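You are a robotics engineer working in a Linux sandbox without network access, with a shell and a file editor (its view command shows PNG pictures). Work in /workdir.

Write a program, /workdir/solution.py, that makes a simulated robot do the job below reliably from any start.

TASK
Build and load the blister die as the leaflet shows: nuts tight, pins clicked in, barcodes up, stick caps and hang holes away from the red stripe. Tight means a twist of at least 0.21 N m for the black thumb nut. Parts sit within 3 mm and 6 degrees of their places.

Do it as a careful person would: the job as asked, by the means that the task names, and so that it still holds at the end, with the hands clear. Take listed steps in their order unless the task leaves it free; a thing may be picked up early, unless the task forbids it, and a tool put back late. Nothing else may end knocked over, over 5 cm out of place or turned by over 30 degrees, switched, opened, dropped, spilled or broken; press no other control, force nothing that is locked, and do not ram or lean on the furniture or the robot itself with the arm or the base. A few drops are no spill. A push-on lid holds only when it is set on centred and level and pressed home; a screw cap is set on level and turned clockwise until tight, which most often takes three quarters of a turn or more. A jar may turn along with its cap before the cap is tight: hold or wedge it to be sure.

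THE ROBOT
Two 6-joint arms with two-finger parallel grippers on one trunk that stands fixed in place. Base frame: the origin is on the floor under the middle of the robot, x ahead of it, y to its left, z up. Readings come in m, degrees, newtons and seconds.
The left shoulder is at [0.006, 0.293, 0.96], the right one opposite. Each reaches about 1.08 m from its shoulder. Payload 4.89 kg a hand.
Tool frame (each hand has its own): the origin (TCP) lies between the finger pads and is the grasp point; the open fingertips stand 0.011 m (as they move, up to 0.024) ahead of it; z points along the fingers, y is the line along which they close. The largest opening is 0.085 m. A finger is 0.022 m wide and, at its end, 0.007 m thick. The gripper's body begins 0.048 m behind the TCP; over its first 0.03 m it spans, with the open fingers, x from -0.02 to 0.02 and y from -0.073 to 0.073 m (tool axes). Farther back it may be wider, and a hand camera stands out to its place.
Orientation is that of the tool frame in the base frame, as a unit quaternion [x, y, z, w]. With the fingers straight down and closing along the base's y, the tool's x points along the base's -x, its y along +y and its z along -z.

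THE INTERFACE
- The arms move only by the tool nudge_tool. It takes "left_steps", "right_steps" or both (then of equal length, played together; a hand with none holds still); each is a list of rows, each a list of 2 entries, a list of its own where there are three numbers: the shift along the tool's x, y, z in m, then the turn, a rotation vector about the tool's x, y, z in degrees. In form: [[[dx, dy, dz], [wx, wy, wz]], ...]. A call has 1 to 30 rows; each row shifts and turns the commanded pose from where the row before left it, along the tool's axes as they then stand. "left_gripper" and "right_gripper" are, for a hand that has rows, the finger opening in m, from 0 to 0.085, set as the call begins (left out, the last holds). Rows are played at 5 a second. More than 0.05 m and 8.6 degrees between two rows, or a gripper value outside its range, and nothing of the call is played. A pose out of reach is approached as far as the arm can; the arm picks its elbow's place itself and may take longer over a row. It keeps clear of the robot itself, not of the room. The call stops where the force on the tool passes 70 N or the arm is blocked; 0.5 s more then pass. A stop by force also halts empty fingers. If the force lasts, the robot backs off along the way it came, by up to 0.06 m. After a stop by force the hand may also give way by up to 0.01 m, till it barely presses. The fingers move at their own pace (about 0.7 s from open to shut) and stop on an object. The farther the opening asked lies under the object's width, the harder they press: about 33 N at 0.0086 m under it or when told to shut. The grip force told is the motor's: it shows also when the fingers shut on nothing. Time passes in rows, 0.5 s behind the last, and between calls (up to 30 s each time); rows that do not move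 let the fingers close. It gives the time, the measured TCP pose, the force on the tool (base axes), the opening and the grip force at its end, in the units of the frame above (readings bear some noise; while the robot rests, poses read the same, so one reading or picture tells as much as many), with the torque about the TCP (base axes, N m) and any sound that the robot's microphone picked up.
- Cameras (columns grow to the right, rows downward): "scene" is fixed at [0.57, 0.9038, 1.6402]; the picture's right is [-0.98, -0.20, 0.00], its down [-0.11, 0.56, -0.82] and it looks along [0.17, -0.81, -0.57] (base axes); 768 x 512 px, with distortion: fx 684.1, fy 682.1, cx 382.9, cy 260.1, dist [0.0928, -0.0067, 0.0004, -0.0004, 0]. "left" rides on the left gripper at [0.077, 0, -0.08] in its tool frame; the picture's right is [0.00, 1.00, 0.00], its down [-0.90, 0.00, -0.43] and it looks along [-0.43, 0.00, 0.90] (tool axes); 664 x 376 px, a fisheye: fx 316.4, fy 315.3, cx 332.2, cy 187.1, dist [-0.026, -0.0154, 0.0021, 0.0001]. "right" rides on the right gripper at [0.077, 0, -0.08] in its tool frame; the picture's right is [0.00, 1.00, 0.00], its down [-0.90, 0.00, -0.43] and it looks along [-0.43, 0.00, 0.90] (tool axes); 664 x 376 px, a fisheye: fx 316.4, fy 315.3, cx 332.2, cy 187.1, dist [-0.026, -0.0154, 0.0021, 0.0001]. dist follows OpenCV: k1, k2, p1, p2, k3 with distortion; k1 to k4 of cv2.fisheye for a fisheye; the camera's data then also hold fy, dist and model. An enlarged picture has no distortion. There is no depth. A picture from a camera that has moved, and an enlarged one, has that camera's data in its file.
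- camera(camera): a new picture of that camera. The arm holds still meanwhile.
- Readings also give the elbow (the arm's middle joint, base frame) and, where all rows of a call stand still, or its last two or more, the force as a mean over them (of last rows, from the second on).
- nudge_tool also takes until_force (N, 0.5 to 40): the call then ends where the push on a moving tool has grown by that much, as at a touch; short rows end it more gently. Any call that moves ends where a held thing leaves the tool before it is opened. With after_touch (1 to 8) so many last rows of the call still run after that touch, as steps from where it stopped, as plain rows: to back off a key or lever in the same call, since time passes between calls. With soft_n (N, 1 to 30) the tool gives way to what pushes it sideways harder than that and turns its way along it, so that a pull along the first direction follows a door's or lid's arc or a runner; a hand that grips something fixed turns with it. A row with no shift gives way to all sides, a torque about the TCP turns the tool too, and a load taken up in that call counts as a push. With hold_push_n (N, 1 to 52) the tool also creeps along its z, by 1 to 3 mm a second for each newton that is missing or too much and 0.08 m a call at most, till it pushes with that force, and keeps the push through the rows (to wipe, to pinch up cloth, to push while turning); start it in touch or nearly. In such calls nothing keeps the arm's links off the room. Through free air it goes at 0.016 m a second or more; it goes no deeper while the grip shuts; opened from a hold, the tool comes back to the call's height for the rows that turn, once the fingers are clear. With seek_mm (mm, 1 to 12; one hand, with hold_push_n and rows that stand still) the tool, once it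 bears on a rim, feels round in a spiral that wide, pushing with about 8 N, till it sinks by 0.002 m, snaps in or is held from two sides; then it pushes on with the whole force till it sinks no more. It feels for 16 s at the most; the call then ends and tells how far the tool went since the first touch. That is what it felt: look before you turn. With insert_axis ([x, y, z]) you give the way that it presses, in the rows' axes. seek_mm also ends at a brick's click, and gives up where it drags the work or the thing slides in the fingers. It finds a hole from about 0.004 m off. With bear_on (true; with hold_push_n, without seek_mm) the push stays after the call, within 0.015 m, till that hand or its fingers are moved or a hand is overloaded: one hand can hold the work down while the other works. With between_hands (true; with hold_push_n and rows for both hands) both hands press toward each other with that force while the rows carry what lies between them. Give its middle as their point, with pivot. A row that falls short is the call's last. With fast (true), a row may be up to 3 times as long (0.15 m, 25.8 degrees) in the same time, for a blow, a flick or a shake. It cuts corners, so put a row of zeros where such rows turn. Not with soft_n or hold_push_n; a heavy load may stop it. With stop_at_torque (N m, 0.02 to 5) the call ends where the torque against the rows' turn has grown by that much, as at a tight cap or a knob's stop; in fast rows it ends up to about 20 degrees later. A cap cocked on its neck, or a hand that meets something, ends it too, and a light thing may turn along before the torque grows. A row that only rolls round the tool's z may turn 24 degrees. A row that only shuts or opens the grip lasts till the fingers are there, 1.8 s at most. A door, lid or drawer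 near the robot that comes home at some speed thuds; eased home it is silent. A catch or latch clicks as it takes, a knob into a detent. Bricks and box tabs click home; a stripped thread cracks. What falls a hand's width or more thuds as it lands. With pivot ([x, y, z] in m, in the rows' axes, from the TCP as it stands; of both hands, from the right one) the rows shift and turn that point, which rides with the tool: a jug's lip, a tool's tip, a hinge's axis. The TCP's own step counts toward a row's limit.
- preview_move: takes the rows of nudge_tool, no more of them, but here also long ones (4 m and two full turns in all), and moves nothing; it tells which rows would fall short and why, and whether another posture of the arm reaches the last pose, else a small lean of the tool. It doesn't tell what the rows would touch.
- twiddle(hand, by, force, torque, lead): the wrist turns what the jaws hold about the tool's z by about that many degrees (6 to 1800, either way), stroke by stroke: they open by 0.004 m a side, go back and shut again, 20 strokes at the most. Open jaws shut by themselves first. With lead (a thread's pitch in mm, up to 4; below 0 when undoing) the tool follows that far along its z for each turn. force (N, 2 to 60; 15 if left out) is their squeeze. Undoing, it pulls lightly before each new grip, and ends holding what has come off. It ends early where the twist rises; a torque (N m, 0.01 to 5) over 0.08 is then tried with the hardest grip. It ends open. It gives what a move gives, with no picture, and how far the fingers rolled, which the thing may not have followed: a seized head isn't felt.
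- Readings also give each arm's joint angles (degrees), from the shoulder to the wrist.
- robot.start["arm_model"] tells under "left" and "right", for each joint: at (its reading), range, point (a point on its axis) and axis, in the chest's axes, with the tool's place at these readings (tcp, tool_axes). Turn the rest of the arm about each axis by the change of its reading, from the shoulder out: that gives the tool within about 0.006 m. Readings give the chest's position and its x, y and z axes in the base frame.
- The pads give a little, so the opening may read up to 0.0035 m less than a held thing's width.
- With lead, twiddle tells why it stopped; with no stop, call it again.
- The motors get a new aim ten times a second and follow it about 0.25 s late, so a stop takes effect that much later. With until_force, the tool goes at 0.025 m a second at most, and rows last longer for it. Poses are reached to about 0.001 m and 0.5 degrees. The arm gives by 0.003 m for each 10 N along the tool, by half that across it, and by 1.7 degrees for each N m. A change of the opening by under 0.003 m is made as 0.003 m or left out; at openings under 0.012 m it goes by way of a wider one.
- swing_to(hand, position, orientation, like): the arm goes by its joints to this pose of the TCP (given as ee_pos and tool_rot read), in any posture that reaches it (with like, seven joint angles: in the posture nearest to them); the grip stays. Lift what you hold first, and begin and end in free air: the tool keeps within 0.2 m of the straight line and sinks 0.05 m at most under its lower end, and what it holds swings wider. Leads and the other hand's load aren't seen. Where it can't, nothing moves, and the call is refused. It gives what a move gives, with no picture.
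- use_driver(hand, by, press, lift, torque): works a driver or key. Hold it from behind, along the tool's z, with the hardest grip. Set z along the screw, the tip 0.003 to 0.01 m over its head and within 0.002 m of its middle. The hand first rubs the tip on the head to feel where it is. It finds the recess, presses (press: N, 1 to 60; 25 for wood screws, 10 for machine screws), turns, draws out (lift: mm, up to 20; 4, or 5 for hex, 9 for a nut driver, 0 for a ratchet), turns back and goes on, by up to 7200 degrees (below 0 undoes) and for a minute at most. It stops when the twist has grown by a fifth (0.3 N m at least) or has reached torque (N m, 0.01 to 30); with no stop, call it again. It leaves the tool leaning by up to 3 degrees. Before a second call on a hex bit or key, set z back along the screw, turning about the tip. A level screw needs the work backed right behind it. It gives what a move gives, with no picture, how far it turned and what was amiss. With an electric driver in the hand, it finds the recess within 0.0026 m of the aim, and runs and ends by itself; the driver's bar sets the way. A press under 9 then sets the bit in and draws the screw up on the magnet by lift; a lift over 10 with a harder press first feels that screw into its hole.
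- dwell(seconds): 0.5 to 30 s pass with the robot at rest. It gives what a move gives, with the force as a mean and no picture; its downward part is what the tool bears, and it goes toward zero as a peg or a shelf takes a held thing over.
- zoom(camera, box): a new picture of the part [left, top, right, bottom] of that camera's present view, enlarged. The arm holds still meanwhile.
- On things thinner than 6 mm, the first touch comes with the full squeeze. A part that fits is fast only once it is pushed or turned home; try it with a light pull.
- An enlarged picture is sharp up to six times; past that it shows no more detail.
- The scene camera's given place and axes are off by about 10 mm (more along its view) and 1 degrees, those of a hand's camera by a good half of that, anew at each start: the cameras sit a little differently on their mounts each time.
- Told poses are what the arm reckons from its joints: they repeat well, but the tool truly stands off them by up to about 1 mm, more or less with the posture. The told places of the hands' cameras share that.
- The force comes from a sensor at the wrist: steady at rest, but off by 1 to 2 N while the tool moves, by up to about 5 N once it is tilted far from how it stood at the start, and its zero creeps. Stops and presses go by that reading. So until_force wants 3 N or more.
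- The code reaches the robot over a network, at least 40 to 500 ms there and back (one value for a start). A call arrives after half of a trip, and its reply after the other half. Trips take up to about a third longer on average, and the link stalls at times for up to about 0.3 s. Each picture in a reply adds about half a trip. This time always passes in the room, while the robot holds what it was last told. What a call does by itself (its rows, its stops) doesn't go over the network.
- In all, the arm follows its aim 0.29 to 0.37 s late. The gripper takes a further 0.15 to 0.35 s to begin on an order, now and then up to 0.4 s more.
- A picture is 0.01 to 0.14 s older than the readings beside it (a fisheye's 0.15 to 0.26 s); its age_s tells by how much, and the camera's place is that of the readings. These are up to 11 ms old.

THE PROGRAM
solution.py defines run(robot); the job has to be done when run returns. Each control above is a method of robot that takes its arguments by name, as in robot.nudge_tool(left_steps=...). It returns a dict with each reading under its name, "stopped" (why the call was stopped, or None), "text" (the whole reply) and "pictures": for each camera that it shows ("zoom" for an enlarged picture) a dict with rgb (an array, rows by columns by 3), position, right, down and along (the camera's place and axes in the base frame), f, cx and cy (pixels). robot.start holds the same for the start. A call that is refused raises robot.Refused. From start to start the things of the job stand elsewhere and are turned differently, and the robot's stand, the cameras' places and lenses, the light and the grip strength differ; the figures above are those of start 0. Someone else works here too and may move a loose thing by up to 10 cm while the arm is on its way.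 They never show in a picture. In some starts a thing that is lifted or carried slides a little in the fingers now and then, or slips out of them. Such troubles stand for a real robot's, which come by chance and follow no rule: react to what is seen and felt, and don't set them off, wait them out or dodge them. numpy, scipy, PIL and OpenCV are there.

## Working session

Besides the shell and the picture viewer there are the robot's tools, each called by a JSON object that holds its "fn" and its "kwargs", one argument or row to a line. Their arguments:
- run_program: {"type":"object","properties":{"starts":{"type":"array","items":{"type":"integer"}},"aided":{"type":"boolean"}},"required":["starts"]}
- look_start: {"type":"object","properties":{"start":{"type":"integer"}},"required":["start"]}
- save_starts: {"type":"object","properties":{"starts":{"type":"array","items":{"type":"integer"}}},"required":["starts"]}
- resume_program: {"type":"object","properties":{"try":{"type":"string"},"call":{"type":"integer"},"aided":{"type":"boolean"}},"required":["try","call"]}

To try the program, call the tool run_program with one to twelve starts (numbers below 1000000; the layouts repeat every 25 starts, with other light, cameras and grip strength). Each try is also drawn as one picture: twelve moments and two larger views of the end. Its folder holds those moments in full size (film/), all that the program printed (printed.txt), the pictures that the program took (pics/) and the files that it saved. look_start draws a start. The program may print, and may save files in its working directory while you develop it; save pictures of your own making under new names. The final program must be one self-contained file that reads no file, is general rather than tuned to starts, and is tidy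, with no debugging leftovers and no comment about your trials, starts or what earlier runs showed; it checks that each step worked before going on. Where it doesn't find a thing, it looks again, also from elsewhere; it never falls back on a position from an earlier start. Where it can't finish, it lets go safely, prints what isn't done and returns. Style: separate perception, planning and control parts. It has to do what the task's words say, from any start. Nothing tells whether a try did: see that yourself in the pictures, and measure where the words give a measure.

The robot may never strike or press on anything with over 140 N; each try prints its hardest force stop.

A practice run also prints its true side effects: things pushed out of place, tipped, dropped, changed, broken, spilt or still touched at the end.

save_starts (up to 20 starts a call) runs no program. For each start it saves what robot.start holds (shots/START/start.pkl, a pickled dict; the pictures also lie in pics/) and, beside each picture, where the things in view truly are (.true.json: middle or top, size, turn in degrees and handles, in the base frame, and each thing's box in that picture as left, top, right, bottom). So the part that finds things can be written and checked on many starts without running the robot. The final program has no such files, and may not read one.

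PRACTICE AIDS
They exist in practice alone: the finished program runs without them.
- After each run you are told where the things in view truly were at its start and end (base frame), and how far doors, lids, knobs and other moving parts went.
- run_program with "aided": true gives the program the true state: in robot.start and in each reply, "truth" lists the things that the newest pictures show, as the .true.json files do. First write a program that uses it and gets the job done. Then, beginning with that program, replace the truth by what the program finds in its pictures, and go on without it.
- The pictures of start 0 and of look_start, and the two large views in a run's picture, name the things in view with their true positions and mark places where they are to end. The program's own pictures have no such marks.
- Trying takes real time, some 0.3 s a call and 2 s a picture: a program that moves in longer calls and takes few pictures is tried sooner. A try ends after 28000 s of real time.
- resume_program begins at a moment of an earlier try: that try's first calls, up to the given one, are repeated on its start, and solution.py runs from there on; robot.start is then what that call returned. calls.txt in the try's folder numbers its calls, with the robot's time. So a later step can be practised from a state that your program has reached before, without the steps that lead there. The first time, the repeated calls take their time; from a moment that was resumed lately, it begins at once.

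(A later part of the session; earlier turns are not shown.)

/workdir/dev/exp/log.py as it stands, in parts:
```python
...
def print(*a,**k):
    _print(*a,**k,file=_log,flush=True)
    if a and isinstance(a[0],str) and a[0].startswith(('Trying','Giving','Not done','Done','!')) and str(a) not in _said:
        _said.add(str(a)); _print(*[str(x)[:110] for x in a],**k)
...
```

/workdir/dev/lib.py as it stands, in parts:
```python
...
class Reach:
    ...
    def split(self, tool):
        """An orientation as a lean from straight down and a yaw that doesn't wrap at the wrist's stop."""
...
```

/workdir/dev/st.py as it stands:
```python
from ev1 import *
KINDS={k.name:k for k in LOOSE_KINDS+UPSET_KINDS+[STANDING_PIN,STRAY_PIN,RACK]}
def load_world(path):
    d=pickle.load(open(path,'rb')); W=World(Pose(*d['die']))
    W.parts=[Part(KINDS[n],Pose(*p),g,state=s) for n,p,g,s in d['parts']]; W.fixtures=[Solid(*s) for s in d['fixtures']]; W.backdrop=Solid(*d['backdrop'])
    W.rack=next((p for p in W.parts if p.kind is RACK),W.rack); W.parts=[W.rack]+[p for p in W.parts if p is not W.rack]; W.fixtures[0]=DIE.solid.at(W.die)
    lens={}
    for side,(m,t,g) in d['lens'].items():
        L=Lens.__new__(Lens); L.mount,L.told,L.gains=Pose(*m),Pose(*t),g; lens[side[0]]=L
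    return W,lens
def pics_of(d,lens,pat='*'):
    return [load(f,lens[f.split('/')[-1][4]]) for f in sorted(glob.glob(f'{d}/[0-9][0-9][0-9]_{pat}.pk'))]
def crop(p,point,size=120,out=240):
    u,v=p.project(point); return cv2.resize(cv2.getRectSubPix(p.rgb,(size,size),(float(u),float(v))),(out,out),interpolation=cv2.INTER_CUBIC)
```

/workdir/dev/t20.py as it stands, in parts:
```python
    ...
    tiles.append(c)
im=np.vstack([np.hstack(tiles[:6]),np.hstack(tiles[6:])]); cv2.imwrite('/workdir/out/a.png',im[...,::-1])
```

```bash
cd /workdir/dev; cat src/80_job.py
```

```text
# ----------------------------------------------------------------------------
# The job
# ----------------------------------------------------------------------------

class Job:
    """The leaflet's steps. The pins lie flat, so each is first stood in the rack and then taken from above."""
    ATTEMPTS = 8
    TIGHT, LEAD = 0.24, 1.25 * MM
    GIVE = mm(0.25, 0.25, 0.6)  # how far the arm's aim is moved for each newton that is to change

    def __init__(self, robot):
        self.bench = Bench(robot)
        self.scout = Scout(self.bench)
        self.carrier = Carrier(self.bench, self.scout)
        self.arm = self.bench.right

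    @property
    def world(self):
        return self.bench.world

    def on_plate(self, place, height):
        return self.world.die @ Pose.level(*(place + UP * height * MM))

    def on_board(self, place, height):
        return self.world.board.pose @ Pose.level(*(place + UP * height * MM))

    def steps(self):
        """Each step's name, its method and its place on the die."""
        groups = [("riser bar", self.set_riser, STUDS), ("nest board", self.set_board, [mm(0, 0, 0)]),
                  ("thumb nut", self.screw_on_nut, STUDS), ("guide pin", self.click_in_pin, PIN_HOLES),
                  ("blister", self.load_blister, NESTS), ("glue stick", self.load_stick, NESTS),
                  ("card", self.load_card, NESTS)]
        return [(f"{name} {n} of {len(places)}", method, place)
                for name, method, places in groups for n, place in enumerate(places, 1)]

    def work(self):
        """Does the steps in their order till one fails; returns the names of those that aren't done."""
        steps = self.steps()
        if self.persist(self.scout.survey):
            for wanted in range(1, PIN.count + 1):
                if not self.persist(self.rack_pins, wanted):
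                    break
            self.persist(self.carrier.clear_round_die)
            while steps and self.persist(*steps[0][1:]):
                steps.pop(0)
        return [name for name, _, _ in steps]

    def persist(self, action, *arguments):
        """Repeats an action till it has worked; returns whether it has. Either way the hand ends empty."""
        for attempt in range(self.ATTEMPTS):
            try:
                if attempt:
                    self.carrier.recover()
                action(*arguments)
                return True
            except OutOfReach as trouble:
                print("Giving up:", trouble)
                break
            except Trouble as trouble:
                print("Trying again:", trouble)
        with suppress(Trouble):
            self.carrier.free_hand()
        return False

    def seated(self, kind, seat):
        """The part that is at a seat already, from an earlier attempt or because it has slipped in; or None."""
        self.bench.use(self.arm)
        for part in self.world.parts:
            if part.kind is kind and np.linalg.norm((part.pose.p - seat.p)[:2]) < 3 * MM and part.state == "home":
                return part
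        part = Part(kind, seat, state="home")
        if kind.family in self.world.lost and self.world.missing(kind) > 0 and self.scout.sits(part):
            self.world.parts.append(part)
            return part
        return None

    def rack_pins(self, wanted):
        """Stands pins in the rack till so many stand there or in the board, and none lies astray."""
        while sum(part.kind is STANDING_PIN for part in self.world.parts) < wanted or self.world.loose(STRAY_PIN):
            if self.world.loose(PIN, STRAY_PIN):
                self.rack_pin()
            else:
                self.scout.search(PIN)

    def rack_pin(self):
        self.scout.check_rack()
        taken = Solid.union(part.solid for part in self.world.loose(STANDING_PIN))
        holes = [hole for hole in self.world.rack_holes if taken.distance(hole) > 5 * MM]
        self.carrier.fetch(PIN, *(Pose(hole + UP * 3.5 * MM, UPRIGHT.R) for hole in holes))
        pose, tool = self.carrier.carry(7 * MM)
        if not self.carrier.find_hole(tool, 7 * MM, 2 * MM):
            raise Trouble("a guide pin doesn't find its hole in the rack")
        self.bench.load.part.kind = STANDING_PIN
        pin = self.carrier.let_go(Pose.level(*pose.raised(-3.5 * MM).p), "loose")
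        pin.failed.clear()
        self.scout.confirm(pin)

    def thread_on(self, kind, seat, entry):
        """Lowers a part over the studs."""
        self.carrier.fetch(kind, seat)
        _, tool = self.carrier.carry(entry + 3 * MM)
        for _ in range(3):
            height = self.arm.feel_down(tool.raised(-2 * MM), 8.0)
            self.carrier.check_load()
            if height < 5 * MM:
                return self.carrier.let_go(seat, "home")
            self.arm.seek(10.0, 4 * MM)
        raise Trouble(f"a {kind.name} doesn't go over the studs")

    def set_riser(self, stud):
        seat = self.on_plate(stud, 24)
        self.scout.confirm(self.seated(RISER, seat) or self.thread_on(RISER, seat, 45 * MM))

    def set_board(self, middle):
        seat = self.on_plate(middle, 34)
        self.scout.confirm(self.seated(BOARD, seat) or self.thread_on(BOARD, seat, 21 * MM))

    def screw_on_nut(self, stud):
        start, seat = self.on_plate(stud, 57.6), self.on_plate(stud, 50)
        self.tighten(self.seated(NUT, start) or self.start_nut(start), seat)
        if stud is STUDS[-1]:
            self.scout.check_board()

    def start_nut(self, start):
        """Sets a nut on the top of its stud."""
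        self.carrier.fetch(NUT, start.raised(3.4 * MM))
        _, tool = self.carrier.carry(3 * MM)
        if self.arm.feel_down(tool.raised(-6 * MM), 5.0) > 4.5 * MM:
            self.arm.seek(6.0, 3 * MM)
        self.carrier.check_load()
        return self.carrier.let_go(start, "home")

    def tighten(self, nut, seat):
        """Runs a nut down in long, light strokes, then draws it up in small steps with a hard grip."""
        arm, light, hard = self.arm, 25 * MM, 16 * MM
        grip = pinch(mm(0, 0, -8), 4.5 * MM, 28 * MM, 0, 0)
        self.bench.travel((nut.pose @ grip).raised(HOVER), 28 * MM + PLAY)
        arm.settle((nut.pose @ grip).raised(17 * MM))
        if arm.feel_down(nut.pose @ grip, 5.0) > 5 * MM:
            raise Trouble("the fingers don't get round a thumb nut")
        for stroke in range(16):
            self.regrip(nut, light, 150)
            sink = min(self.LEAD * 300 / 360, arm.aim.p[2] - (seat @ grip).p[2])
            resists = arm.roll(300, sink, stop_at_torque=0.08)
            nut.pose = nut.pose.at_height(arm.aim.p[2] - grip.p[2])
            if (resists or stroke > 11) and self.draw_up(self.regrip(nut, hard, 100)):
                break
        else:
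            raise Trouble("a thumb nut doesn't get tight")
        arm.set_fingers(28 * MM + PLAY)
        nut.pose = seat
        arm.rise(HOVER)

    def regrip(self, nut, shut, roll):
        """Opens, turns the wrist back to this roll and shuts again; returns the twist read with open fingers."""
        self.arm.set_fingers(28 * MM + PLAY)
        self.arm.roll(self.arm.reach.solve(self.arm.aim)[1] - roll, rest=4)
        idle = self.arm.twist
        self.arm.set_fingers(shut)
        if not self.arm.pressing or self.arm.opening < 25.5 * MM:
            self.arm.set_fingers(28 * MM + PLAY)
            self.scout.miss(nut)
            raise Trouble("a thumb nut isn't on its stud")
        return idle

    def draw_up(self, idle):
        """Turns on in small steps till the readings add up to a twist well over that of a tight nut."""
        excess = 0.0
        for _ in range(40):
            self.arm.roll(3.0, rest=1)
            excess += max(0.0, self.arm.twist - idle - self.TIGHT)
            if excess > 0.2:
                return True
        return False

    def click_in_pin(self, hole):
        seat = self.on_board(hole, 0)
        self.arm.sounds.clear()
        pin = self.seated(STANDING_PIN, seat) or self.start_pin(seat)
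        if not self.arm.heard("snap"):
            self.press_home(pin)
        self.scout.confirm(pin)

    def start_pin(self, seat):
        """Sets a pin in its hole in the board, and works it in as far as the grip can."""
        self.rack_pins(1 + sum(part.kind is STANDING_PIN and part.state == "home" for part in self.world.parts))
        self.carrier.fetch(STANDING_PIN, seat)
        _, tool = self.carrier.carry(10.5 * MM)
        if not self.carrier.find_hole(tool, 10.5 * MM, 7.2 * MM, step=1.2 * MM):
            raise Trouble("a guide pin doesn't find its hole in the board")
        self.work_in(seat, tool, 20.0)
        return self.carrier.let_go(seat, "home")

    def press_home(self, pin):
        """Presses on a pin's tip with the shut fingers. One that jams is noted as loose, to be set in anew."""
        tool, touch = self.carrier.touch(pin)
        height = self.work_in(pin.pose, tool, 45.0)
        self.carrier.leave(tool)
        if not self.arm.heard("snap") and abs(touch) > 1.2 * MM:
            self.scout.confirm(pin)
            pin.pose, pin.state = pin.pose.raised(max(0.0, height)), "loose"
            raise Trouble("a guide pin doesn't click in")

    def work_in(self, seat, tool, hardest):
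        """Pushes a pin harder and harder till it clicks; returns how far above `tool` the hand ends.

        Twisting to and fro takes most of the friction off the push. The arm bends sideways as it pushes, which
        would cock the pin, so its aim follows the side force."""
        arm, grip = self.arm, Pose.level(*seat.p).inv @ tool
        place = (arm.aim @ grip.inv).p
        for push, angle in zip(np.linspace(10.0, hardest, 12), cycle((20, -20))):
            if arm.heard("snap") or arm.pose.p[2] < tool.p[2] - 2.5 * MM:
                break
            place = place + np.clip((arm.force - arm.idle - UP * push) * self.GIVE, -6 * MM, 6 * MM)
            arm.play(arm.rows(arm.aim, [Pose.level(*place, angle) @ grip], 0.1), rest=2)
        arm.move(arm.pose, rest=1)
        return arm.pose.p[2] - tool.p[2]

    def lay_in(self, kind, seat, clear, drop):
        """Lowers a light part from `clear` above its seat and lets it go from `drop` above it."""
        self.carrier.fetch(kind, seat.raised(drop))
        _, tool = self.carrier.carry(clear - drop)
        if self.arm.feel_down(tool, 3.0) > 3 * MM:
            raise Trouble(f"a {kind.name} doesn't go into its nest")
        return self.carrier.let_go(seat, "home")

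    def load_blister(self, nest):
        seat = self.on_board(nest, 1)
        self.scout.confirm(self.seated(BLISTER, seat) or self.lay_in(BLISTER, seat, 34 * MM, 7 * MM))

    def load_stick(self, nest):
        seat = self.on_board(nest, -14)
        stick = self.seated(STICK, seat) or self.lay_in(STICK, seat, 36.5 * MM, 20.5 * MM)
        self.scout.confirm(stick)
        for _ in range(3):
            offset = self.scout.offset(stick)
            if abs(offset) < 1.5 * MM:
                break
            self.draw_along(stick, -offset)

    def draw_along(self, stick, shift):
        """Draws a stick along its pocket with a light touch; it may have slid as it dropped in."""
        tool, _ = self.carrier.touch(stick, *(part for part in self.world.parts if part.kind is BLISTER))
        pressing = self.arm.aim.raised(-1 * MM)
        self.arm.move(pressing, pressing.shifted(shift * stick.pose.R[:, 0]), speed=0.005, rest=1)
        self.carrier.leave(tool)

    def load_card(self, nest):
        seat = self.on_board(nest, 1.8)
        self.scout.confirm(self.seated(CARD, seat) or self.lay_in(CARD, seat, 22 * MM, 6 * MM))


def run(robot):
    job = Job(robot)
    undone = job.work()
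    if job.world:
        job.persist(job.bench.park)
    print("Not done: " + ", ".join(undone) if undone else "Done: the die is built and loaded.")
```

{"fn": "run_program", "kwargs": {
  "starts": [401,402,403,404,405,406,407,409,410,412]
}}

```text
start 401: the program ran to its end; ended at 1355 s after 957 calls; force stops 0; side effects: none; picture: runs/037_start401/film.png
truly, at the start (base frame, m): nest board middle [0.91, 0.158, 0.765], turned -101.0 degrees; riser bar middle [0.664, 0.093, 0.752], turned -179.0 degrees; trial blister middle [0.732, -0.403, 0.755], turned -93.0 degrees; trial glue stick middle [0.739, -0.578, 0.752], turned -116.0 degrees; trial card middle [0.959, -0.365, 0.758], turned -87.0 degrees; riser bar middle [0.743, 0.168, 0.752], turned -13.0 degrees; trial blister middle [0.739, -0.496, 0.755], turned -92.0 degrees; trial glue stick middle [0.748, -0.681, 0.752], turned -30.0 degrees; trial card middle [0.913, -0.454, 0.758], turned -85.0 degrees; guide pin middle [0.724, 0.019, 0.746], turned 95.0 degrees; guide pin middle [0.767, -0.069, 0.746], turned -159.0 degrees; guide pin middle [0.807, -0.006, 0.746], turned -42.0 degrees; guide pin middle [0.755, -0.313, 0.746], turned 100.0 degrees; guide pin middle [0.7, -0.032, 0.746], turned -67.0 degrees; guide pin middle [0.866, -0.592, 0.746], turned 169.0 degrees; black thumb nut middle [0.757, -0.226, 0.748], turned -94.0 degrees
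truly, at the end (base frame, m): nest board middle [0.861, -0.201, 0.781], turned -90.0 degrees; riser bar middle [0.854, -0.305, 0.764], turned 90.0 degrees; trial blister middle [0.855, -0.236, 0.772], turned -90.0 degrees; trial glue stick middle [0.855, -0.237, 0.772], turned -90.0 degrees; trial card middle [0.855, -0.165, 0.788], turned -90.0 degrees; riser bar middle [0.855, -0.096, 0.764], turned -90.0 degrees; trial blister middle [0.855, -0.165, 0.772], turned -90.0 degrees; trial glue stick middle [0.856, -0.165, 0.772], turned -90.0 degrees; trial card middle [0.854, -0.236, 0.788], turned -90.0 degrees; guide pin middle [0.937, -0.237, 0.792], turned 55.0 degrees; guide pin middle [0.81, -0.272, 0.792], turned 144.0 degrees; guide pin middle [0.81, -0.201, 0.792], turned -173.0 degrees; guide pin middle [0.9, -0.201, 0.792], turned -169.0 degrees; guide pin middle [0.937, -0.166, 0.792], turned 136.0 degrees; guide pin middle [0.811, -0.129, 0.792], turned 124.0 degrees; black thumb nut middle [0.855, -0.096, 0.794], turned -132.0 degrees
Done: the die is built and loaded.

start 402: the program ran to its end; ended at 1556 s after 995 calls; force stops 0; side effects: none; picture: runs/037_start402/film.png
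truly, at the start (base frame, m): nest board middle [0.838, 0.086, 0.765], turned -97.0 degrees; riser bar middle [0.627, 0.047, 0.752], turned 23.0 degrees; trial blister middle [0.7, -0.458, 0.755], turned -92.0 degrees; trial glue stick middle [0.712, -0.603, 0.752], turned -86.0 degrees; trial card middle [0.891, -0.438, 0.758], turned -80.0 degrees; riser bar middle [0.7, 0.08, 0.752], turned 0.0 degrees; trial blister middle [0.736, -0.539, 0.755], turned -85.0 degrees; trial glue stick middle [0.795, -0.715, 0.752], turned -152.0 degrees; trial card middle [0.953, -0.59, 0.758], turned -80.0 degrees; guide pin middle [0.963, -0.122, 0.746], turned 76.0 degrees; guide pin middle [0.699, -0.033, 0.746], turned 75.0 degrees; guide pin middle [0.599, -0.103, 0.746], turned -130.0 degrees; guide pin middle [0.928, -0.268, 0.746], turned -27.0 degrees; guide pin middle [0.646, -0.387, 0.746], turned -50.0 degrees; guide pin middle [0.709, -0.168, 0.746], turned 155.0 degrees; black thumb nut middle [0.711, -0.105, 0.748], turned 45.0 degrees
truly, at the end (base frame, m): nest board middle [0.811, -0.251, 0.781], turned -90.0 degrees; riser bar middle [0.805, -0.147, 0.764], turned -90.0 degrees; trial blister middle [0.805, -0.287, 0.772], turned -90.0 degrees; trial glue stick middle [0.806, -0.216, 0.772], turned -90.0 degrees; trial card middle [0.805, -0.288, 0.788], turned -91.0 degrees; riser bar middle [0.805, -0.355, 0.764], turned -90.0 degrees; trial blister middle [0.805, -0.216, 0.772], turned -90.0 degrees; trial glue stick middle [0.805, -0.288, 0.772], turned -90.0 degrees; trial card middle [0.804, -0.216, 0.788], turned -90.0 degrees; guide pin middle [0.887, -0.287, 0.792], turned -162.0 degrees; guide pin middle [0.76, -0.251, 0.793], turned 165.0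 degrees; guide pin middle [0.76, -0.179, 0.792], turned 9.0 degrees; guide pin middle [0.76, -0.323, 0.792], turned 122.0 degrees; guide pin middle [0.85, -0.251, 0.792], turned 126.0 degrees; guide pin middle [0.887, -0.215, 0.792], turned -140.0 degrees; black thumb nut middle [0.805, -0.146, 0.794], turned 148.0 degrees
Trying again: a thumb nut isn't on its stud
Trying again: a card doesn't go into its nest
Done: the die is built and loaded.

start 403: the program ran to its end; ended at 1439 s after 953 calls; force stops 0; side effects: none; picture: runs/037_start403/film.png
truly, at the start (base frame, m): nest board middle [0.901, 0.131, 0.765], turned -91.0 degrees; riser bar middle [0.691, 0.172, 0.752], turned 7.0 degrees; trial blister middle [0.766, -0.411, 0.755], turned -74.0 degrees; trial glue stick middle [0.649, -0.388, 0.752], turned 167.0 degrees; trial card middle [0.934, -0.402, 0.758], turned -95.0 degrees; riser bar middle [0.755, 0.044, 0.752], turned -8.0 degrees; trial blister middle [0.903, -0.714, 0.755], turned 119.0 degrees; trial glue stick middle [0.725, -0.598, 0.752], turned -174.0 degrees; trial card middle [0.845, -0.541, 0.758], turned -73.0 degrees; guide pin middle [0.643, -0.018, 0.746], turned -84.0 degrees; guide pin middle [0.761, -0.082, 0.746], turned 177.0 degrees; guide pin middle [0.96, -0.31, 0.746], turned -56.0 degrees; guide pin middle [0.687, 0.06, 0.746], turned -126.0 degrees; guide pin middle [0.919, -0.061, 0.746], turned 131.0 degrees; guide pin middle [0.755, -0.216, 0.746], turned 141.0 degrees; black thumb nut middle [0.805, -0.064, 0.748], turned -174.0 degrees
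truly, at the end (base frame, m): nest board middle [0.861, -0.201, 0.781], turned -90.0 degrees; riser bar middle [0.855, -0.097, 0.764], turned -90.0 degrees; trial blister middle [0.855, -0.237, 0.772], turned -90.0 degrees; trial glue stick middle [0.854, -0.165, 0.772], turned -90.0 degrees; trial card middle [0.855, -0.237, 0.788], turned -90.0 degrees; riser bar middle [0.855, -0.305, 0.764], turned -90.0 degrees; trial blister middle [0.855, -0.165, 0.772], turned 90.0 degrees; trial glue stick middle [0.855, -0.238, 0.772], turned -91.0 degrees; trial card middle [0.855, -0.165, 0.788], turned -90.0 degrees; guide pin middle [0.9, -0.201, 0.792], turned 108.0 degrees; guide pin middle [0.81, -0.13, 0.792], turned 140.0 degrees; guide pin middle [0.81, -0.201, 0.793], turned 105.0 degrees; guide pin middle [0.81, -0.273, 0.792], turned 31.0 degrees; guide pin middle [0.937, -0.237, 0.792], turned 41.0 degrees; guide pin middle [0.937, -0.165, 0.793], turned 102.0 degrees; black thumb nut middle [0.855, -0.096, 0.794], turned -72.0 degrees
Done: the die is built and loaded.

start 404: the program ran to its end; ended at 1290 s after 912 calls; force stops 0; side effects: none; picture: runs/037_start404/film.png
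truly, at the start (base frame, m): nest board middle [0.869, 0.079, 0.765], turned -90.0 degrees; riser bar middle [0.645, 0.086, 0.752], turned -169.0 degrees; trial blister middle [0.669, -0.423, 0.755], turned 84.0 degrees; trial glue stick middle [0.895, -0.734, 0.752], turned 158.0 degrees; trial card middle [0.896, -0.498, 0.758], turned -93.0 degrees; riser bar middle [0.721, 0.136, 0.752], turned 4.0 degrees; trial blister middle [0.704, -0.557, 0.755], turned -90.0 degrees; trial glue stick middle [0.744, -0.764, 0.752], turned -162.0 degrees; trial card middle [0.879, -0.625, 0.758], turned -80.0 degrees; guide pin middle [0.583, -0.152, 0.746], turned -41.0 degrees; guide pin middle [0.652, -0.039, 0.746], turned 33.0 degrees; guide pin middle [0.777, -0.46, 0.746], turned -71.0 degrees; guide pin middle [0.733, -0.048, 0.746], turned 76.0 degrees; guide pin middle [0.849, -0.405, 0.746], turned 4.0 degrees; guide pin middle [0.99, -0.238, 0.746], turned -70.0 degrees; black thumb nut middle [0.707, -0.143, 0.748], turned 59.0 degrees
truly, at the end (base frame, m): nest board middle [0.812, -0.249, 0.781], turned -90.0 degrees; riser bar middle [0.805, -0.146, 0.764], turned 89.0 degrees; trial blister middle [0.806, -0.284, 0.772], turned 90.0 degrees; trial glue stick middle [0.807, -0.213, 0.772], turned -90.0 degrees; trial card middle [0.806, -0.284, 0.788], turned -90.0 degrees; riser bar middle [0.805, -0.354, 0.764], turned -90.0 degrees; trial blister middle [0.806, -0.213, 0.772], turned -90.0 degrees; trial glue stick middle [0.807, -0.285, 0.772], turned -89.0 degrees; trial card middle [0.806, -0.213, 0.788], turned -90.0 degrees; guide pin middle [0.76, -0.249, 0.792], turned 125.0 degrees; guide pin middle [0.761, -0.178, 0.792], turned 68.0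 degrees; guide pin middle [0.851, -0.249, 0.792], turned 125.0 degrees; guide pin middle [0.887, -0.213, 0.792], turned 132.0 degrees; guide pin middle [0.761, -0.321, 0.792], turned 163.0 degrees; guide pin middle [0.887, -0.285, 0.792], turned 139.0 degrees; black thumb nut middle [0.805, -0.354, 0.794], turned 77.0 degrees
Trying again: a blister doesn't go into its nest
Done: the die is built and loaded.

start 405: the program ran to its end; ended at 1423 s after 1091 calls; force stops 0; side effects: none; picture: runs/037_start405/film.png
truly, at the start (base frame, m): nest board middle [0.89, 0.103, 0.765], turned -116.0 degrees; riser bar middle [0.64, 0.08, 0.752], turned 0.0 degrees; trial blister middle [0.668, -0.471, 0.755], turned -89.0 degrees; trial glue stick middle [0.719, -0.584, 0.752], turned -16.0 degrees; trial card middle [0.935, -0.487, 0.758], turned -100.0 degrees; riser bar middle [0.903, -0.083, 0.752], turned -87.0 degrees; trial blister middle [0.878, -0.751, 0.755], turned 107.0 degrees; trial glue stick middle [0.712, -0.399, 0.752], turned -90.0 degrees; trial card middle [0.957, -0.601, 0.758], turned -73.0 degrees; guide pin middle [0.696, -0.179, 0.746], turned 55.0 degrees; guide pin middle [0.691, 0.121, 0.746], turned 40.0 degrees; guide pin middle [0.946, -0.306, 0.746], turned 109.0 degrees; guide pin middle [0.705, -0.231, 0.746], turned -104.0 degrees; guide pin middle [0.669, -0.087, 0.746], turned 163.0 degrees; guide pin middle [0.61, -0.415, 0.746], turned -127.0 degrees; black thumb nut middle [0.704, 0.03, 0.748], turned 75.0 degrees
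truly, at the end (base frame, m): nest board middle [0.812, -0.25, 0.781], turned -90.0 degrees; riser bar middle [0.806, -0.354, 0.764], turned -90.0 degrees; trial blister middle [0.805, -0.287, 0.772], turned -90.0 degrees; trial glue stick middle [0.807, -0.215, 0.772], turned -90.0 degrees; trial card middle [0.805, -0.287, 0.788], turned -90.0 degrees; riser bar middle [0.805, -0.146, 0.764], turned -90.0 degrees; trial blister middle [0.806, -0.215, 0.772], turned 90.0 degrees; trial glue stick middle [0.806, -0.286, 0.772], turned -91.0 degrees; trial card middle [0.805, -0.215, 0.788], turned -90.0 degrees; guide pin middle [0.76, -0.179, 0.792], turned 48.0 degrees; guide pin middle [0.887, -0.287, 0.792], turned 116.0 degrees; guide pin middle [0.76, -0.322, 0.792], turned 62.0 degrees; guide pin middle [0.85, -0.251, 0.792], turned 114.0 degrees; guide pin middle [0.76, -0.25, 0.792], turned -176.0 degrees; guide pin middle [0.887, -0.215, 0.792], turned 165.0 degrees; black thumb nut middle [0.805, -0.146, 0.794], turned 59.0 degrees
Trying again: a guide pin doesn't find its hole in the board
Done: the die is built and loaded.

start 406: the program ran to its end; ended at 1504 s after 1059 calls; force stops 0; side effects: none; picture: runs/037_start406/film.png
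truly, at the start (base frame, m): nest board middle [0.866, 0.151, 0.765], turned -93.0 degrees; riser bar middle [0.624, 0.113, 0.752], turned -168.0 degrees; trial blister middle [0.739, -0.382, 0.755], turned -95.0 degrees; trial glue stick middle [0.779, -0.714, 0.752], turned -83.0 degrees; trial card middle [0.935, -0.427, 0.758], turned -92.0 degrees; riser bar middle [0.697, 0.14, 0.752], turned -5.0 degrees; trial blister middle [0.695, -0.513, 0.755], turned 145.0 degrees; trial glue stick middle [0.847, -0.649, 0.752], turned 100.0 degrees; trial card middle [0.93, -0.552, 0.758], turned -112.0 degrees; guide pin middle [0.595, -0.258, 0.746], turned -30.0 degrees; guide pin middle [0.711, -0.099, 0.746], turned 106.0 degrees; guide pin middle [0.712, -0.271, 0.746], turned -115.0 degrees; guide pin middle [0.714, -0.003, 0.746], turned 129.0 degrees; guide pin middle [0.614, -0.347, 0.746], turned -15.0 degrees; guide pin middle [0.838, -0.365, 0.746], turned 153.0 degrees; black thumb nut middle [0.808, -0.029, 0.748], turned -79.0 degrees
truly, at the end (base frame, m): nest board middle [0.812, -0.201, 0.781], turned -90.0 degrees; riser bar middle [0.806, -0.096, 0.764], turned 90.0 degrees; trial blister middle [0.806, -0.237, 0.772], turned -90.0 degrees; trial glue stick middle [0.806, -0.237, 0.772], turned -89.0 degrees; trial card middle [0.805, -0.165, 0.788], turned -89.0 degrees; riser bar middle [0.806, -0.304, 0.764], turned -90.0 degrees; trial blister middle [0.806, -0.165, 0.772], turned 90.0 degrees; trial glue stick middle [0.807, -0.165, 0.772], turned -90.0 degrees; trial card middle [0.805, -0.237, 0.788], turned -90.0 degrees; guide pin middle [0.888, -0.236, 0.792], turned -125.0 degrees; guide pin middle [0.761, -0.201, 0.792],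 turned 7.0 degrees; guide pin middle [0.851, -0.201, 0.792], turned 24.0 degrees; guide pin middle [0.887, -0.165, 0.792], turned 90.0 degrees; guide pin middle [0.761, -0.272, 0.792], turned 174.0 degrees; guide pin middle [0.76, -0.129, 0.792], turned -69.0 degrees; black thumb nut middle [0.805, -0.096, 0.794], turned -112.0 degrees
Trying again: a card doesn't go into its nest
Done: the die is built and loaded.

start 407: the program ran to its end; ended at 1404 s after 969 calls; force stops 0; side effects: none; picture: runs/037_start407/film.png
truly, at the start (base frame, m): nest board middle [0.871, 0.089, 0.765], turned -93.0 degrees; riser bar middle [0.648, 0.097, 0.752], turned 9.0 degrees; trial blister middle [0.683, -0.448, 0.755], turned 83.0 degrees; trial glue stick middle [0.738, -0.59, 0.752], turned -6.0 degrees; trial card middle [0.851, -0.474, 0.758], turned -73.0 degrees; riser bar middle [0.72, 0.094, 0.752], turned -4.0 degrees; trial blister middle [0.936, -0.69, 0.755], turned -85.0 degrees; trial glue stick middle [0.766, -0.786, 0.752], turned -81.0 degrees; trial card middle [0.855, -0.578, 0.758], turned -98.0 degrees; guide pin middle [0.742, -0.045, 0.746], turned 85.0 degrees; guide pin middle [0.602, -0.215, 0.746], turned 83.0 degrees; guide pin middle [0.925, -0.287, 0.746], turned 171.0 degrees; guide pin middle [0.911, -0.128, 0.746], turned 60.0 degrees; guide pin middle [0.655, -0.543, 0.746], turned -77.0 degrees; guide pin middle [0.71, -0.359, 0.746], turned 59.0 degrees; black thumb nut middle [0.661, -0.062, 0.748], turned 29.0 degrees
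truly, at the end (base frame, m): nest board middle [0.812, -0.251, 0.781], turned -90.0 degrees; riser bar middle [0.806, -0.146, 0.764], turned -89.0 degrees; trial blister middle [0.805, -0.286, 0.772], turned 90.0 degrees; trial glue stick middle [0.806, -0.216, 0.772], turned -90.0 degrees; trial card middle [0.806, -0.215, 0.788], turned -91.0 degrees; riser bar middle [0.806, -0.354, 0.764], turned -90.0 degrees; trial blister middle [0.805, -0.215, 0.772], turned -90.0 degrees; trial glue stick middle [0.806, -0.287, 0.772], turned -89.0 degrees; trial card middle [0.805, -0.288, 0.788], turned -90.0 degrees; guide pin middle [0.761, -0.251, 0.792], turned 55.0 degrees; guide pin middle [0.76, -0.179, 0.792], turned -43.0 degrees; guide pin middle [0.888, -0.215, 0.792], turned 126.0 degrees; guide pin middle [0.887, -0.287, 0.792], turned 136.0 degrees; guide pin middle [0.76, -0.322, 0.792], turned 53.0 degrees; guide pin middle [0.851, -0.251, 0.792], turned 136.0 degrees; black thumb nut middle [0.805, -0.354, 0.794], turned 7.0 degrees
Done: the die is built and loaded.

start 409: the program ran to its end; ended at 1385 s after 939 calls; force stops 0; side effects: none; picture: runs/037_start409/film.png
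truly, at the start (base frame, m): nest board middle [0.943, 0.153, 0.765], turned -108.0 degrees; riser bar middle [0.639, 0.145, 0.752], turned 176.0 degrees; trial blister middle [0.981, -0.611, 0.755], turned -84.0 degrees; trial glue stick middle [0.764, -0.585, 0.752], turned 169.0 degrees; trial card middle [0.91, -0.377, 0.758], turned -108.0 degrees; riser bar middle [0.745, 0.027, 0.752], turned -2.0 degrees; trial blister middle [0.702, -0.396, 0.755], turned 49.0 degrees; trial glue stick middle [0.759, -0.723, 0.752], turned -22.0 degrees; trial card middle [0.93, -0.511, 0.758], turned -106.0 degrees; guide pin middle [0.652, 0.027, 0.746], turned 24.0 degrees; guide pin middle [0.798, -0.47, 0.746], turned -100.0 degrees; guide pin middle [0.967, -0.284, 0.746], turned -17.0 degrees; guide pin middle [0.631, -0.204, 0.746], turned -163.0 degrees; guide pin middle [0.762, -0.313, 0.746], turned -143.0 degrees; guide pin middle [0.705, -0.538, 0.746], turned 83.0 degrees; black thumb nut middle [0.662, -0.05, 0.748], turned 151.0 degrees
truly, at the end (base frame, m): nest board middle [0.861, -0.2, 0.781], turned -90.0 degrees; riser bar middle [0.855, -0.304, 0.764], turned 90.0 degrees; trial blister middle [0.855, -0.164, 0.772], turned -90.0 degrees; trial glue stick middle [0.855, -0.237, 0.772], turned -90.0 degrees; trial card middle [0.855, -0.165, 0.788], turned -90.0 degrees; riser bar middle [0.855, -0.096, 0.764], turned -90.0 degrees; trial blister middle [0.855, -0.237, 0.772], turned 90.0 degrees; trial glue stick middle [0.856, -0.165, 0.772], turned -90.0 degrees; trial card middle [0.854, -0.236, 0.788], turned -90.0 degrees; guide pin middle [0.937, -0.236, 0.792], turned 125.0 degrees; guide pin middle [0.81, -0.2, 0.792], turned 178.0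 degrees; guide pin middle [0.81, -0.272, 0.792], turned 138.0 degrees; guide pin middle [0.937, -0.164, 0.792], turned 155.0 degrees; guide pin middle [0.9, -0.2, 0.792], turned 111.0 degrees; guide pin middle [0.81, -0.129, 0.792], turned 141.0 degrees; black thumb nut middle [0.855, -0.096, 0.794], turned 140.0 degrees
Done: the die is built and loaded.

start 410: the program ran to its end; ended at 1675 s after 1051 calls; force stops 0; side effects: none; picture: runs/037_start410/film.png
truly, at the start (base frame, m): nest board middle [0.891, 0.03, 0.765], turned -74.0 degrees; riser bar middle [0.63, -0.011, 0.752], turned -16.0 degrees; trial blister middle [0.677, -0.489, 0.755], turned -82.0 degrees; trial glue stick middle [0.708, -0.775, 0.752], turned 179.0 degrees; trial card middle [0.844, -0.518, 0.758], turned -74.0 degrees; riser bar middle [0.726, 0.057, 0.752], turned 7.0 degrees; trial blister middle [0.665, -0.622, 0.755], turned 73.0 degrees; trial glue stick middle [0.907, -0.745, 0.752], turned 118.0 degrees; trial card middle [0.847, -0.632, 0.758], turned -91.0 degrees; guide pin middle [0.794, -0.504, 0.746], turned 87.0 degrees; guide pin middle [0.876, -0.164, 0.746], turned 134.0 degrees; guide pin middle [0.713, -0.295, 0.746], turned -171.0 degrees; guide pin middle [0.712, -0.135, 0.746], turned -91.0 degrees; guide pin middle [0.605, -0.229, 0.746], turned 63.0 degrees; guide pin middle [0.706, -0.381, 0.746], turned 95.0 degrees; black thumb nut middle [0.705, -0.216, 0.748], turned -148.0 degrees
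truly, at the end (base frame, m): nest board middle [0.811, -0.301, 0.781], turned -90.0 degrees; riser bar middle [0.805, -0.404, 0.764], turned -90.0 degrees; trial blister middle [0.806, -0.264, 0.772], turned -90.0 degrees; trial glue stick middle [0.806, -0.336, 0.772], turned -90.0 degrees; trial card middle [0.804, -0.265, 0.788], turned -90.0 degrees; riser bar middle [0.805, -0.196, 0.764], turned -90.0 degrees; trial blister middle [0.805, -0.335, 0.772], turned 90.0 degrees; trial glue stick middle [0.805, -0.264, 0.772], turned -90.0 degrees; trial card middle [0.806, -0.336, 0.788], turned -90.0 degrees; guide pin middle [0.76, -0.3, 0.792], turned -73.0 degrees; guide pin middle [0.76, -0.372, 0.792], turned 71.0 degrees; guide pin middle [0.761, -0.229, 0.792], turned -111.0 degrees; guide pin middle [0.85, -0.301, 0.792], turned -175.0 degrees; guide pin middle [0.887, -0.337, 0.792], turned -5.0 degrees; guide pin middle [0.887, -0.265, 0.792], turned 135.0 degrees; black thumb nut middle [0.805, -0.196, 0.794], turned -130.0 degrees
Done: the die is built and loaded.

start 412: the program ran to its end; ended at 1266 s after 867 calls; force stops 0; side effects: none; picture: runs/037_start412/film.png
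truly, at the start (base frame, m): nest board middle [0.851, 0.06, 0.765], turned -90.0 degrees; riser bar middle [0.663, 0.142, 0.752], turned 144.0 degrees; trial blister middle [0.854, -0.737, 0.755], turned -115.0 degrees; trial glue stick middle [0.703, -0.735, 0.752], turned -21.0 degrees; trial card middle [0.787, -0.493, 0.758], turned -99.0 degrees; riser bar middle [0.668, -0.035, 0.752], turned 32.0 degrees; trial blister middle [0.637, -0.536, 0.755], turned -172.0 degrees; trial glue stick middle [0.672, -0.401, 0.752], turned -77.0 degrees; trial card middle [0.847, -0.596, 0.758], turned -95.0 degrees; guide pin middle [0.583, -0.014, 0.746], turned 72.0 degrees; guide pin middle [0.748, -0.108, 0.746], turned 64.0 degrees; guide pin middle [0.845, -0.4, 0.746], turned 79.0 degrees; guide pin middle [0.939, -0.381, 0.746], turned 175.0 degrees; guide pin middle [0.96, -0.239, 0.746], turned -36.0 degrees; guide pin middle [0.695, -0.247, 0.746], turned 75.0 degrees; black thumb nut middle [0.705, -0.173, 0.748], turned 40.0 degrees
truly, at the end (base frame, m): nest board middle [0.811, -0.25, 0.781], turned -90.0 degrees; riser bar middle [0.805, -0.354, 0.764], turned 90.0 degrees; trial blister middle [0.805, -0.285, 0.772], turned -91.0 degrees; trial glue stick middle [0.805, -0.213, 0.772], turned -91.0 degrees; trial card middle [0.804, -0.286, 0.788], turned -90.0 degrees; riser bar middle [0.805, -0.146, 0.764], turned 90.0 degrees; trial blister middle [0.806, -0.213, 0.772], turned -90.0 degrees; trial glue stick middle [0.806, -0.285, 0.772], turned -92.0 degrees; trial card middle [0.805, -0.214, 0.788], turned -90.0 degrees; guide pin middle [0.76, -0.178, 0.792], turned 88.0 degrees; guide pin middle [0.85, -0.25, 0.792], turned 161.0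 degrees; guide pin middle [0.887, -0.286, 0.792], turned 159.0 degrees; guide pin middle [0.887, -0.214, 0.792], turned -141.0 degrees; guide pin middle [0.76, -0.321, 0.792], turned 163.0 degrees; guide pin middle [0.76, -0.25, 0.792], turned 140.0 degrees; black thumb nut middle [0.805, -0.354, 0.794], turned 47.0 degrees
Done: the die is built and loaded.
```

```bash
cd /workdir; cp solution.py dev/snaps/solution_037.py; ls runs/037_start402 runs/037_start402/film; head -c 1500 runs/037_start402/calls.txt; echo; cat dev/bad.sh; cat dev/show.py
```

```text
runs/037_start402:
calls.txt
film
film.png
pics
printed.txt
solution.py

runs/037_start402/film:
00_0s.png
01_42s.png
02_94s.png
03_170s.png
04_265s.png
05_376s.png
06_574s.png
07_786s.png
08_972s.png
09_1136s.png
10_1398s.png
11_1556s.png
1 3.0 s nudge_tool
2 6.3 s nudge_tool
3 6.6 s zoom
4 7.7 s preview_move
5 9.4 s nudge_tool
6 9.6 s zoom
7 10.0 s preview_move
8 11.9 s nudge_tool
9 12.1 s zoom
10 12.5 s preview_move
11 15.8 s nudge_tool
12 16.0 s zoom
13 16.4 s preview_move
14 18.1 s nudge_tool
15 18.3 s zoom
16 18.6 s preview_move
17 21.8 s nudge_tool
18 22.0 s zoom
19 22.4 s preview_move
20 29.3 s nudge_tool
21 30.6 s nudge_tool
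22 30.8 s zoom
23 31.2 s preview_move
24 32.9 s nudge_tool
25 33.1 s zoom
26 35.0 s preview_move
27 38.7 s nudge_tool
28 38.9 s zoom
29 39.3 s preview_move
30 41.8 s nudge_tool
31 42.1 s zoom
32 42.5 s preview_move
33 44.7 s nudge_tool
34 45.0 s zoom
35 45.4 s preview_move
36 47.6 s nudge_tool
37 47.9 s zoom
38 48.2 s preview_move
39 50.5 s nudge_tool
40 50.7 s zoom
41 51.1 s preview_move
42 53.4 s nudge_tool
43 53.7 s zoom
44 56.1 s preview_move
45 59.4 s nudge_tool
46 59.6 s preview_move
47 62.7 s nudge_tool
48 62.9 s zoom
49 63.3 s preview_move
50 65.4 s nudge_tool
51 65.6 s zoom
52 66.0 s preview_move
53 68.7 s nudge_tool
54 68.9 s zoom
55 69.3 s preview_move
56 71.4 s nudge_tool
57 71.6 s zoom
58 72.0 s preview_move
59 74.3 s nudge_tool
60 74.5 s zoom
61 74.9 s preview_move
62 76.8 s nudge_tool
63 77.0 s zoom
64 77.4 s preview_move
65 80.7 s nudge_tool
66 80.9 s zoom
67 81.3 s preview_move
68 83.0 s nudge_tool
69 83.2 s zoom
70 83.6 s preview_move
71 86.7 s nudge_tool
72 86.9 s zoom
73 87.3 s preview_move
74 94.2 s nudge_tool
75 95.6 s nudge_tool
76 95.8 s zoom
77 96.2 s previ
#!/bin/bash
# prints the steps with trouble
for d in "$@"; do echo == $d; cut -c1-${W:-150} /workdir/runs/$d/log.txt | grep -v "regrip" | awk '/^=/{ if (bad) printf "%s", buf $0 "\n"; buf=""; bad=0; next} {buf=buf $0 "\n"} /Trying|Giving|preview|search|forget|slid|trouble/{bad=1} END{if (bad) printf "%s", buf}' | sed 's/; the commanded pose.*//' | grep -v "${X:-NOTHING}" | head -${N:-40}; done
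from st import *
import sys
# usage: show.py rundir cols scale pattern...
d='/workdir/runs/'+sys.argv[1]; ims=[]
for pat in sys.argv[4:]:
    for f in sorted(glob.glob(f'{d}/{pat}*.pk')):
        p=load(f); im=p.rgb.copy()
        if 'kind' in p.extra:
            k={**KINDS,'base plate':DIE}[p.extra['kind']]; im=draw(p,Pose(*p.extra['pose']),k.outline)
        im=cv2.resize(im,(664,664)); cv2.putText(im,f.split('/')[-1][:-3],(5,25),0,0.8,(255,255,255),2); ims.append(im)
sheet('a.png',ims,int(sys.argv[2]),float(sys.argv[3]))
```

View /workdir/runs/037_start402/film.png

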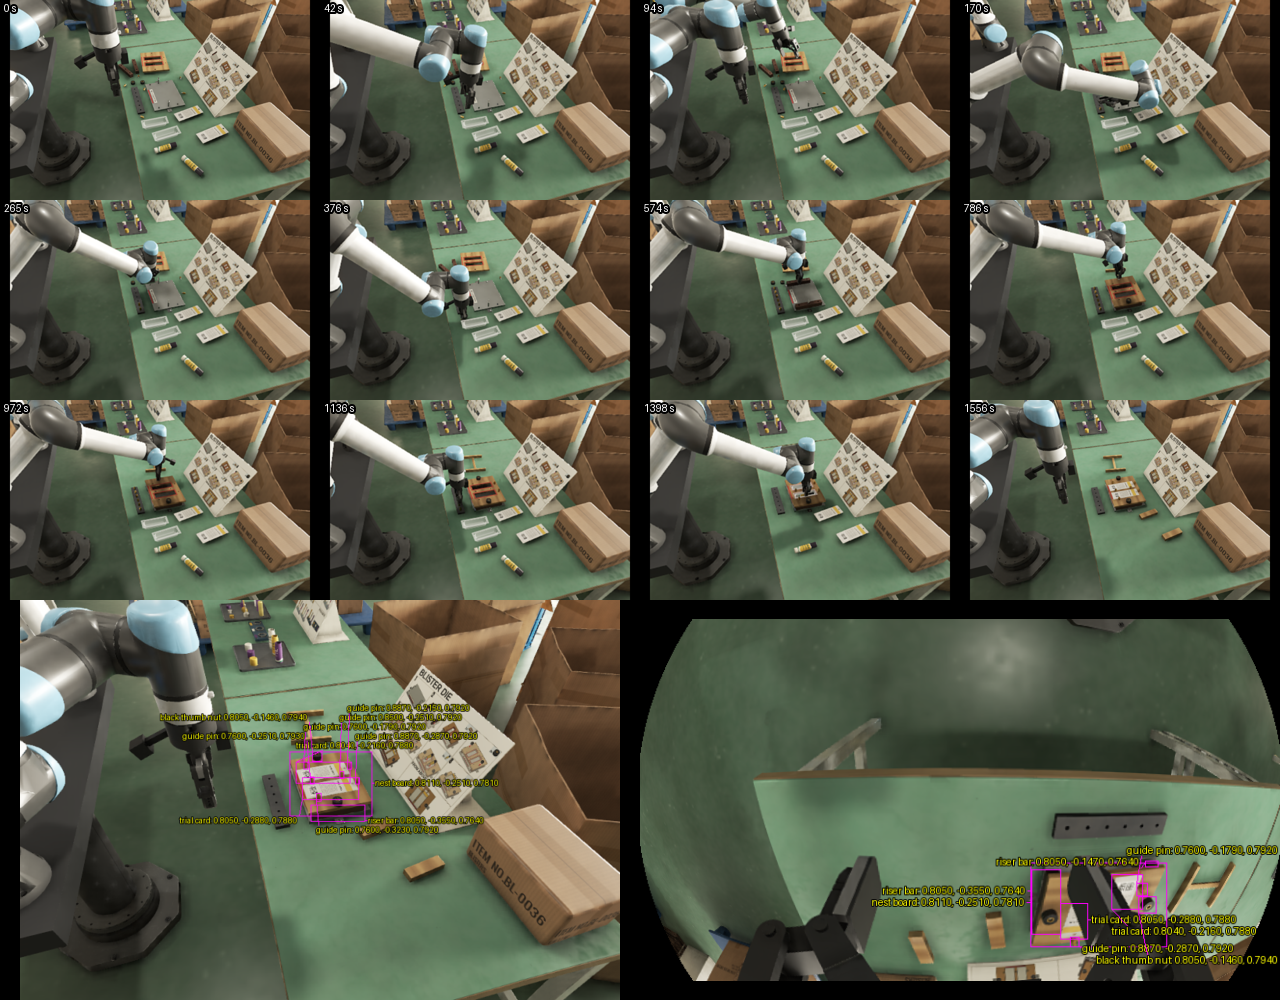

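```bash
cd /workdir; ls runs/037_start402/pics | wc -l; ls runs/037_start402/pics | tail -8; cat > dev/t31.py <<'EOF'
import glob, cv2, numpy as np, sys
ims=[]
for d in sorted(glob.glob('/workdir/runs/%s_start*'%sys.argv[1])):
    f=sorted(glob.glob(d+'/film/*.png'))[-1]
    im=cv2.imread(f); print(d,f,im.shape)
    p=sorted(glob.glob(d+'/pics/*.png')+glob.glob(d+'/pics/*.jpg'), key=lambda s:int(s.split('/')[-1].split('_')[0]))
    print(len(p),p[-1])
    im=cv2.resize(cv2.imread(p[-1]),(400,400)); cv2.putText(im,d[-3:],(5,25),0,0.8,(255,255,255),2); ims.append(im)
while len(ims)%4: ims.append(np.zeros_like(ims[0]))
cv2.imwrite('/workdir/out/a.png',np.vstack([np.hstack(ims[i:i+4]) for i in range(0,len(ims),4)]))
EOF
python3 dev/t31.py 037
```

```text
292
967_zoom.json
967_zoom.png
973_zoom.json
973_zoom.png
980_zoom.json
980_zoom.png
991_zoom.json
991_zoom.png
/workdir/runs/037_start401 /workdir/runs/037_start401/film/11_1355s.png (400, 640, 3)
137 /workdir/runs/037_start401/pics/1015_zoom.png
/workdir/runs/037_start402 /workdir/runs/037_start402/film/11_1556s.png (400, 640, 3)
146 /workdir/runs/037_start402/pics/1054_zoom.png
/workdir/runs/037_start403 /workdir/runs/037_start403/film/11_1439s.png (400, 640, 3)
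142 /workdir/runs/037_start403/pics/1011_zoom.png
/workdir/runs/037_start404 /workdir/runs/037_start404/film/11_1290s.png (400, 640, 3)
141 /workdir/runs/037_start404/pics/964_zoom.png
/workdir/runs/037_start405 /workdir/runs/037_start405/film/11_1423s.png (400, 640, 3)
144 /workdir/runs/037_start405/pics/1147_zoom.png
/workdir/runs/037_start406 /workdir/runs/037_start406/film/11_1504s.png (400, 640, 3)
154 /workdir/runs/037_start406/pics/1117_zoom.png
/workdir/runs/037_start407 /workdir/runs/037_start407/film/11_1404s.png (400, 640, 3)
137 /workdir/runs/037_start407/pics/1027_zoom.png
/workdir/runs/037_start409 /workdir/runs/037_start409/film/11_1385s.png (400, 640, 3)
135 /workdir/runs/037_start409/pics/996_zoom.png
/workdir/runs/037_start410 /workdir/runs/037_start410/film/11_1675s.png (400, 640, 3)
160 /workdir/runs/037_start410/pics/1110_zoom.png
/workdir/runs/037_start412 /workdir/runs/037_start412/film/11_1266s.png (400, 640, 3)
127 /workdir/runs/037_start412/pics/923_zoom.png
```

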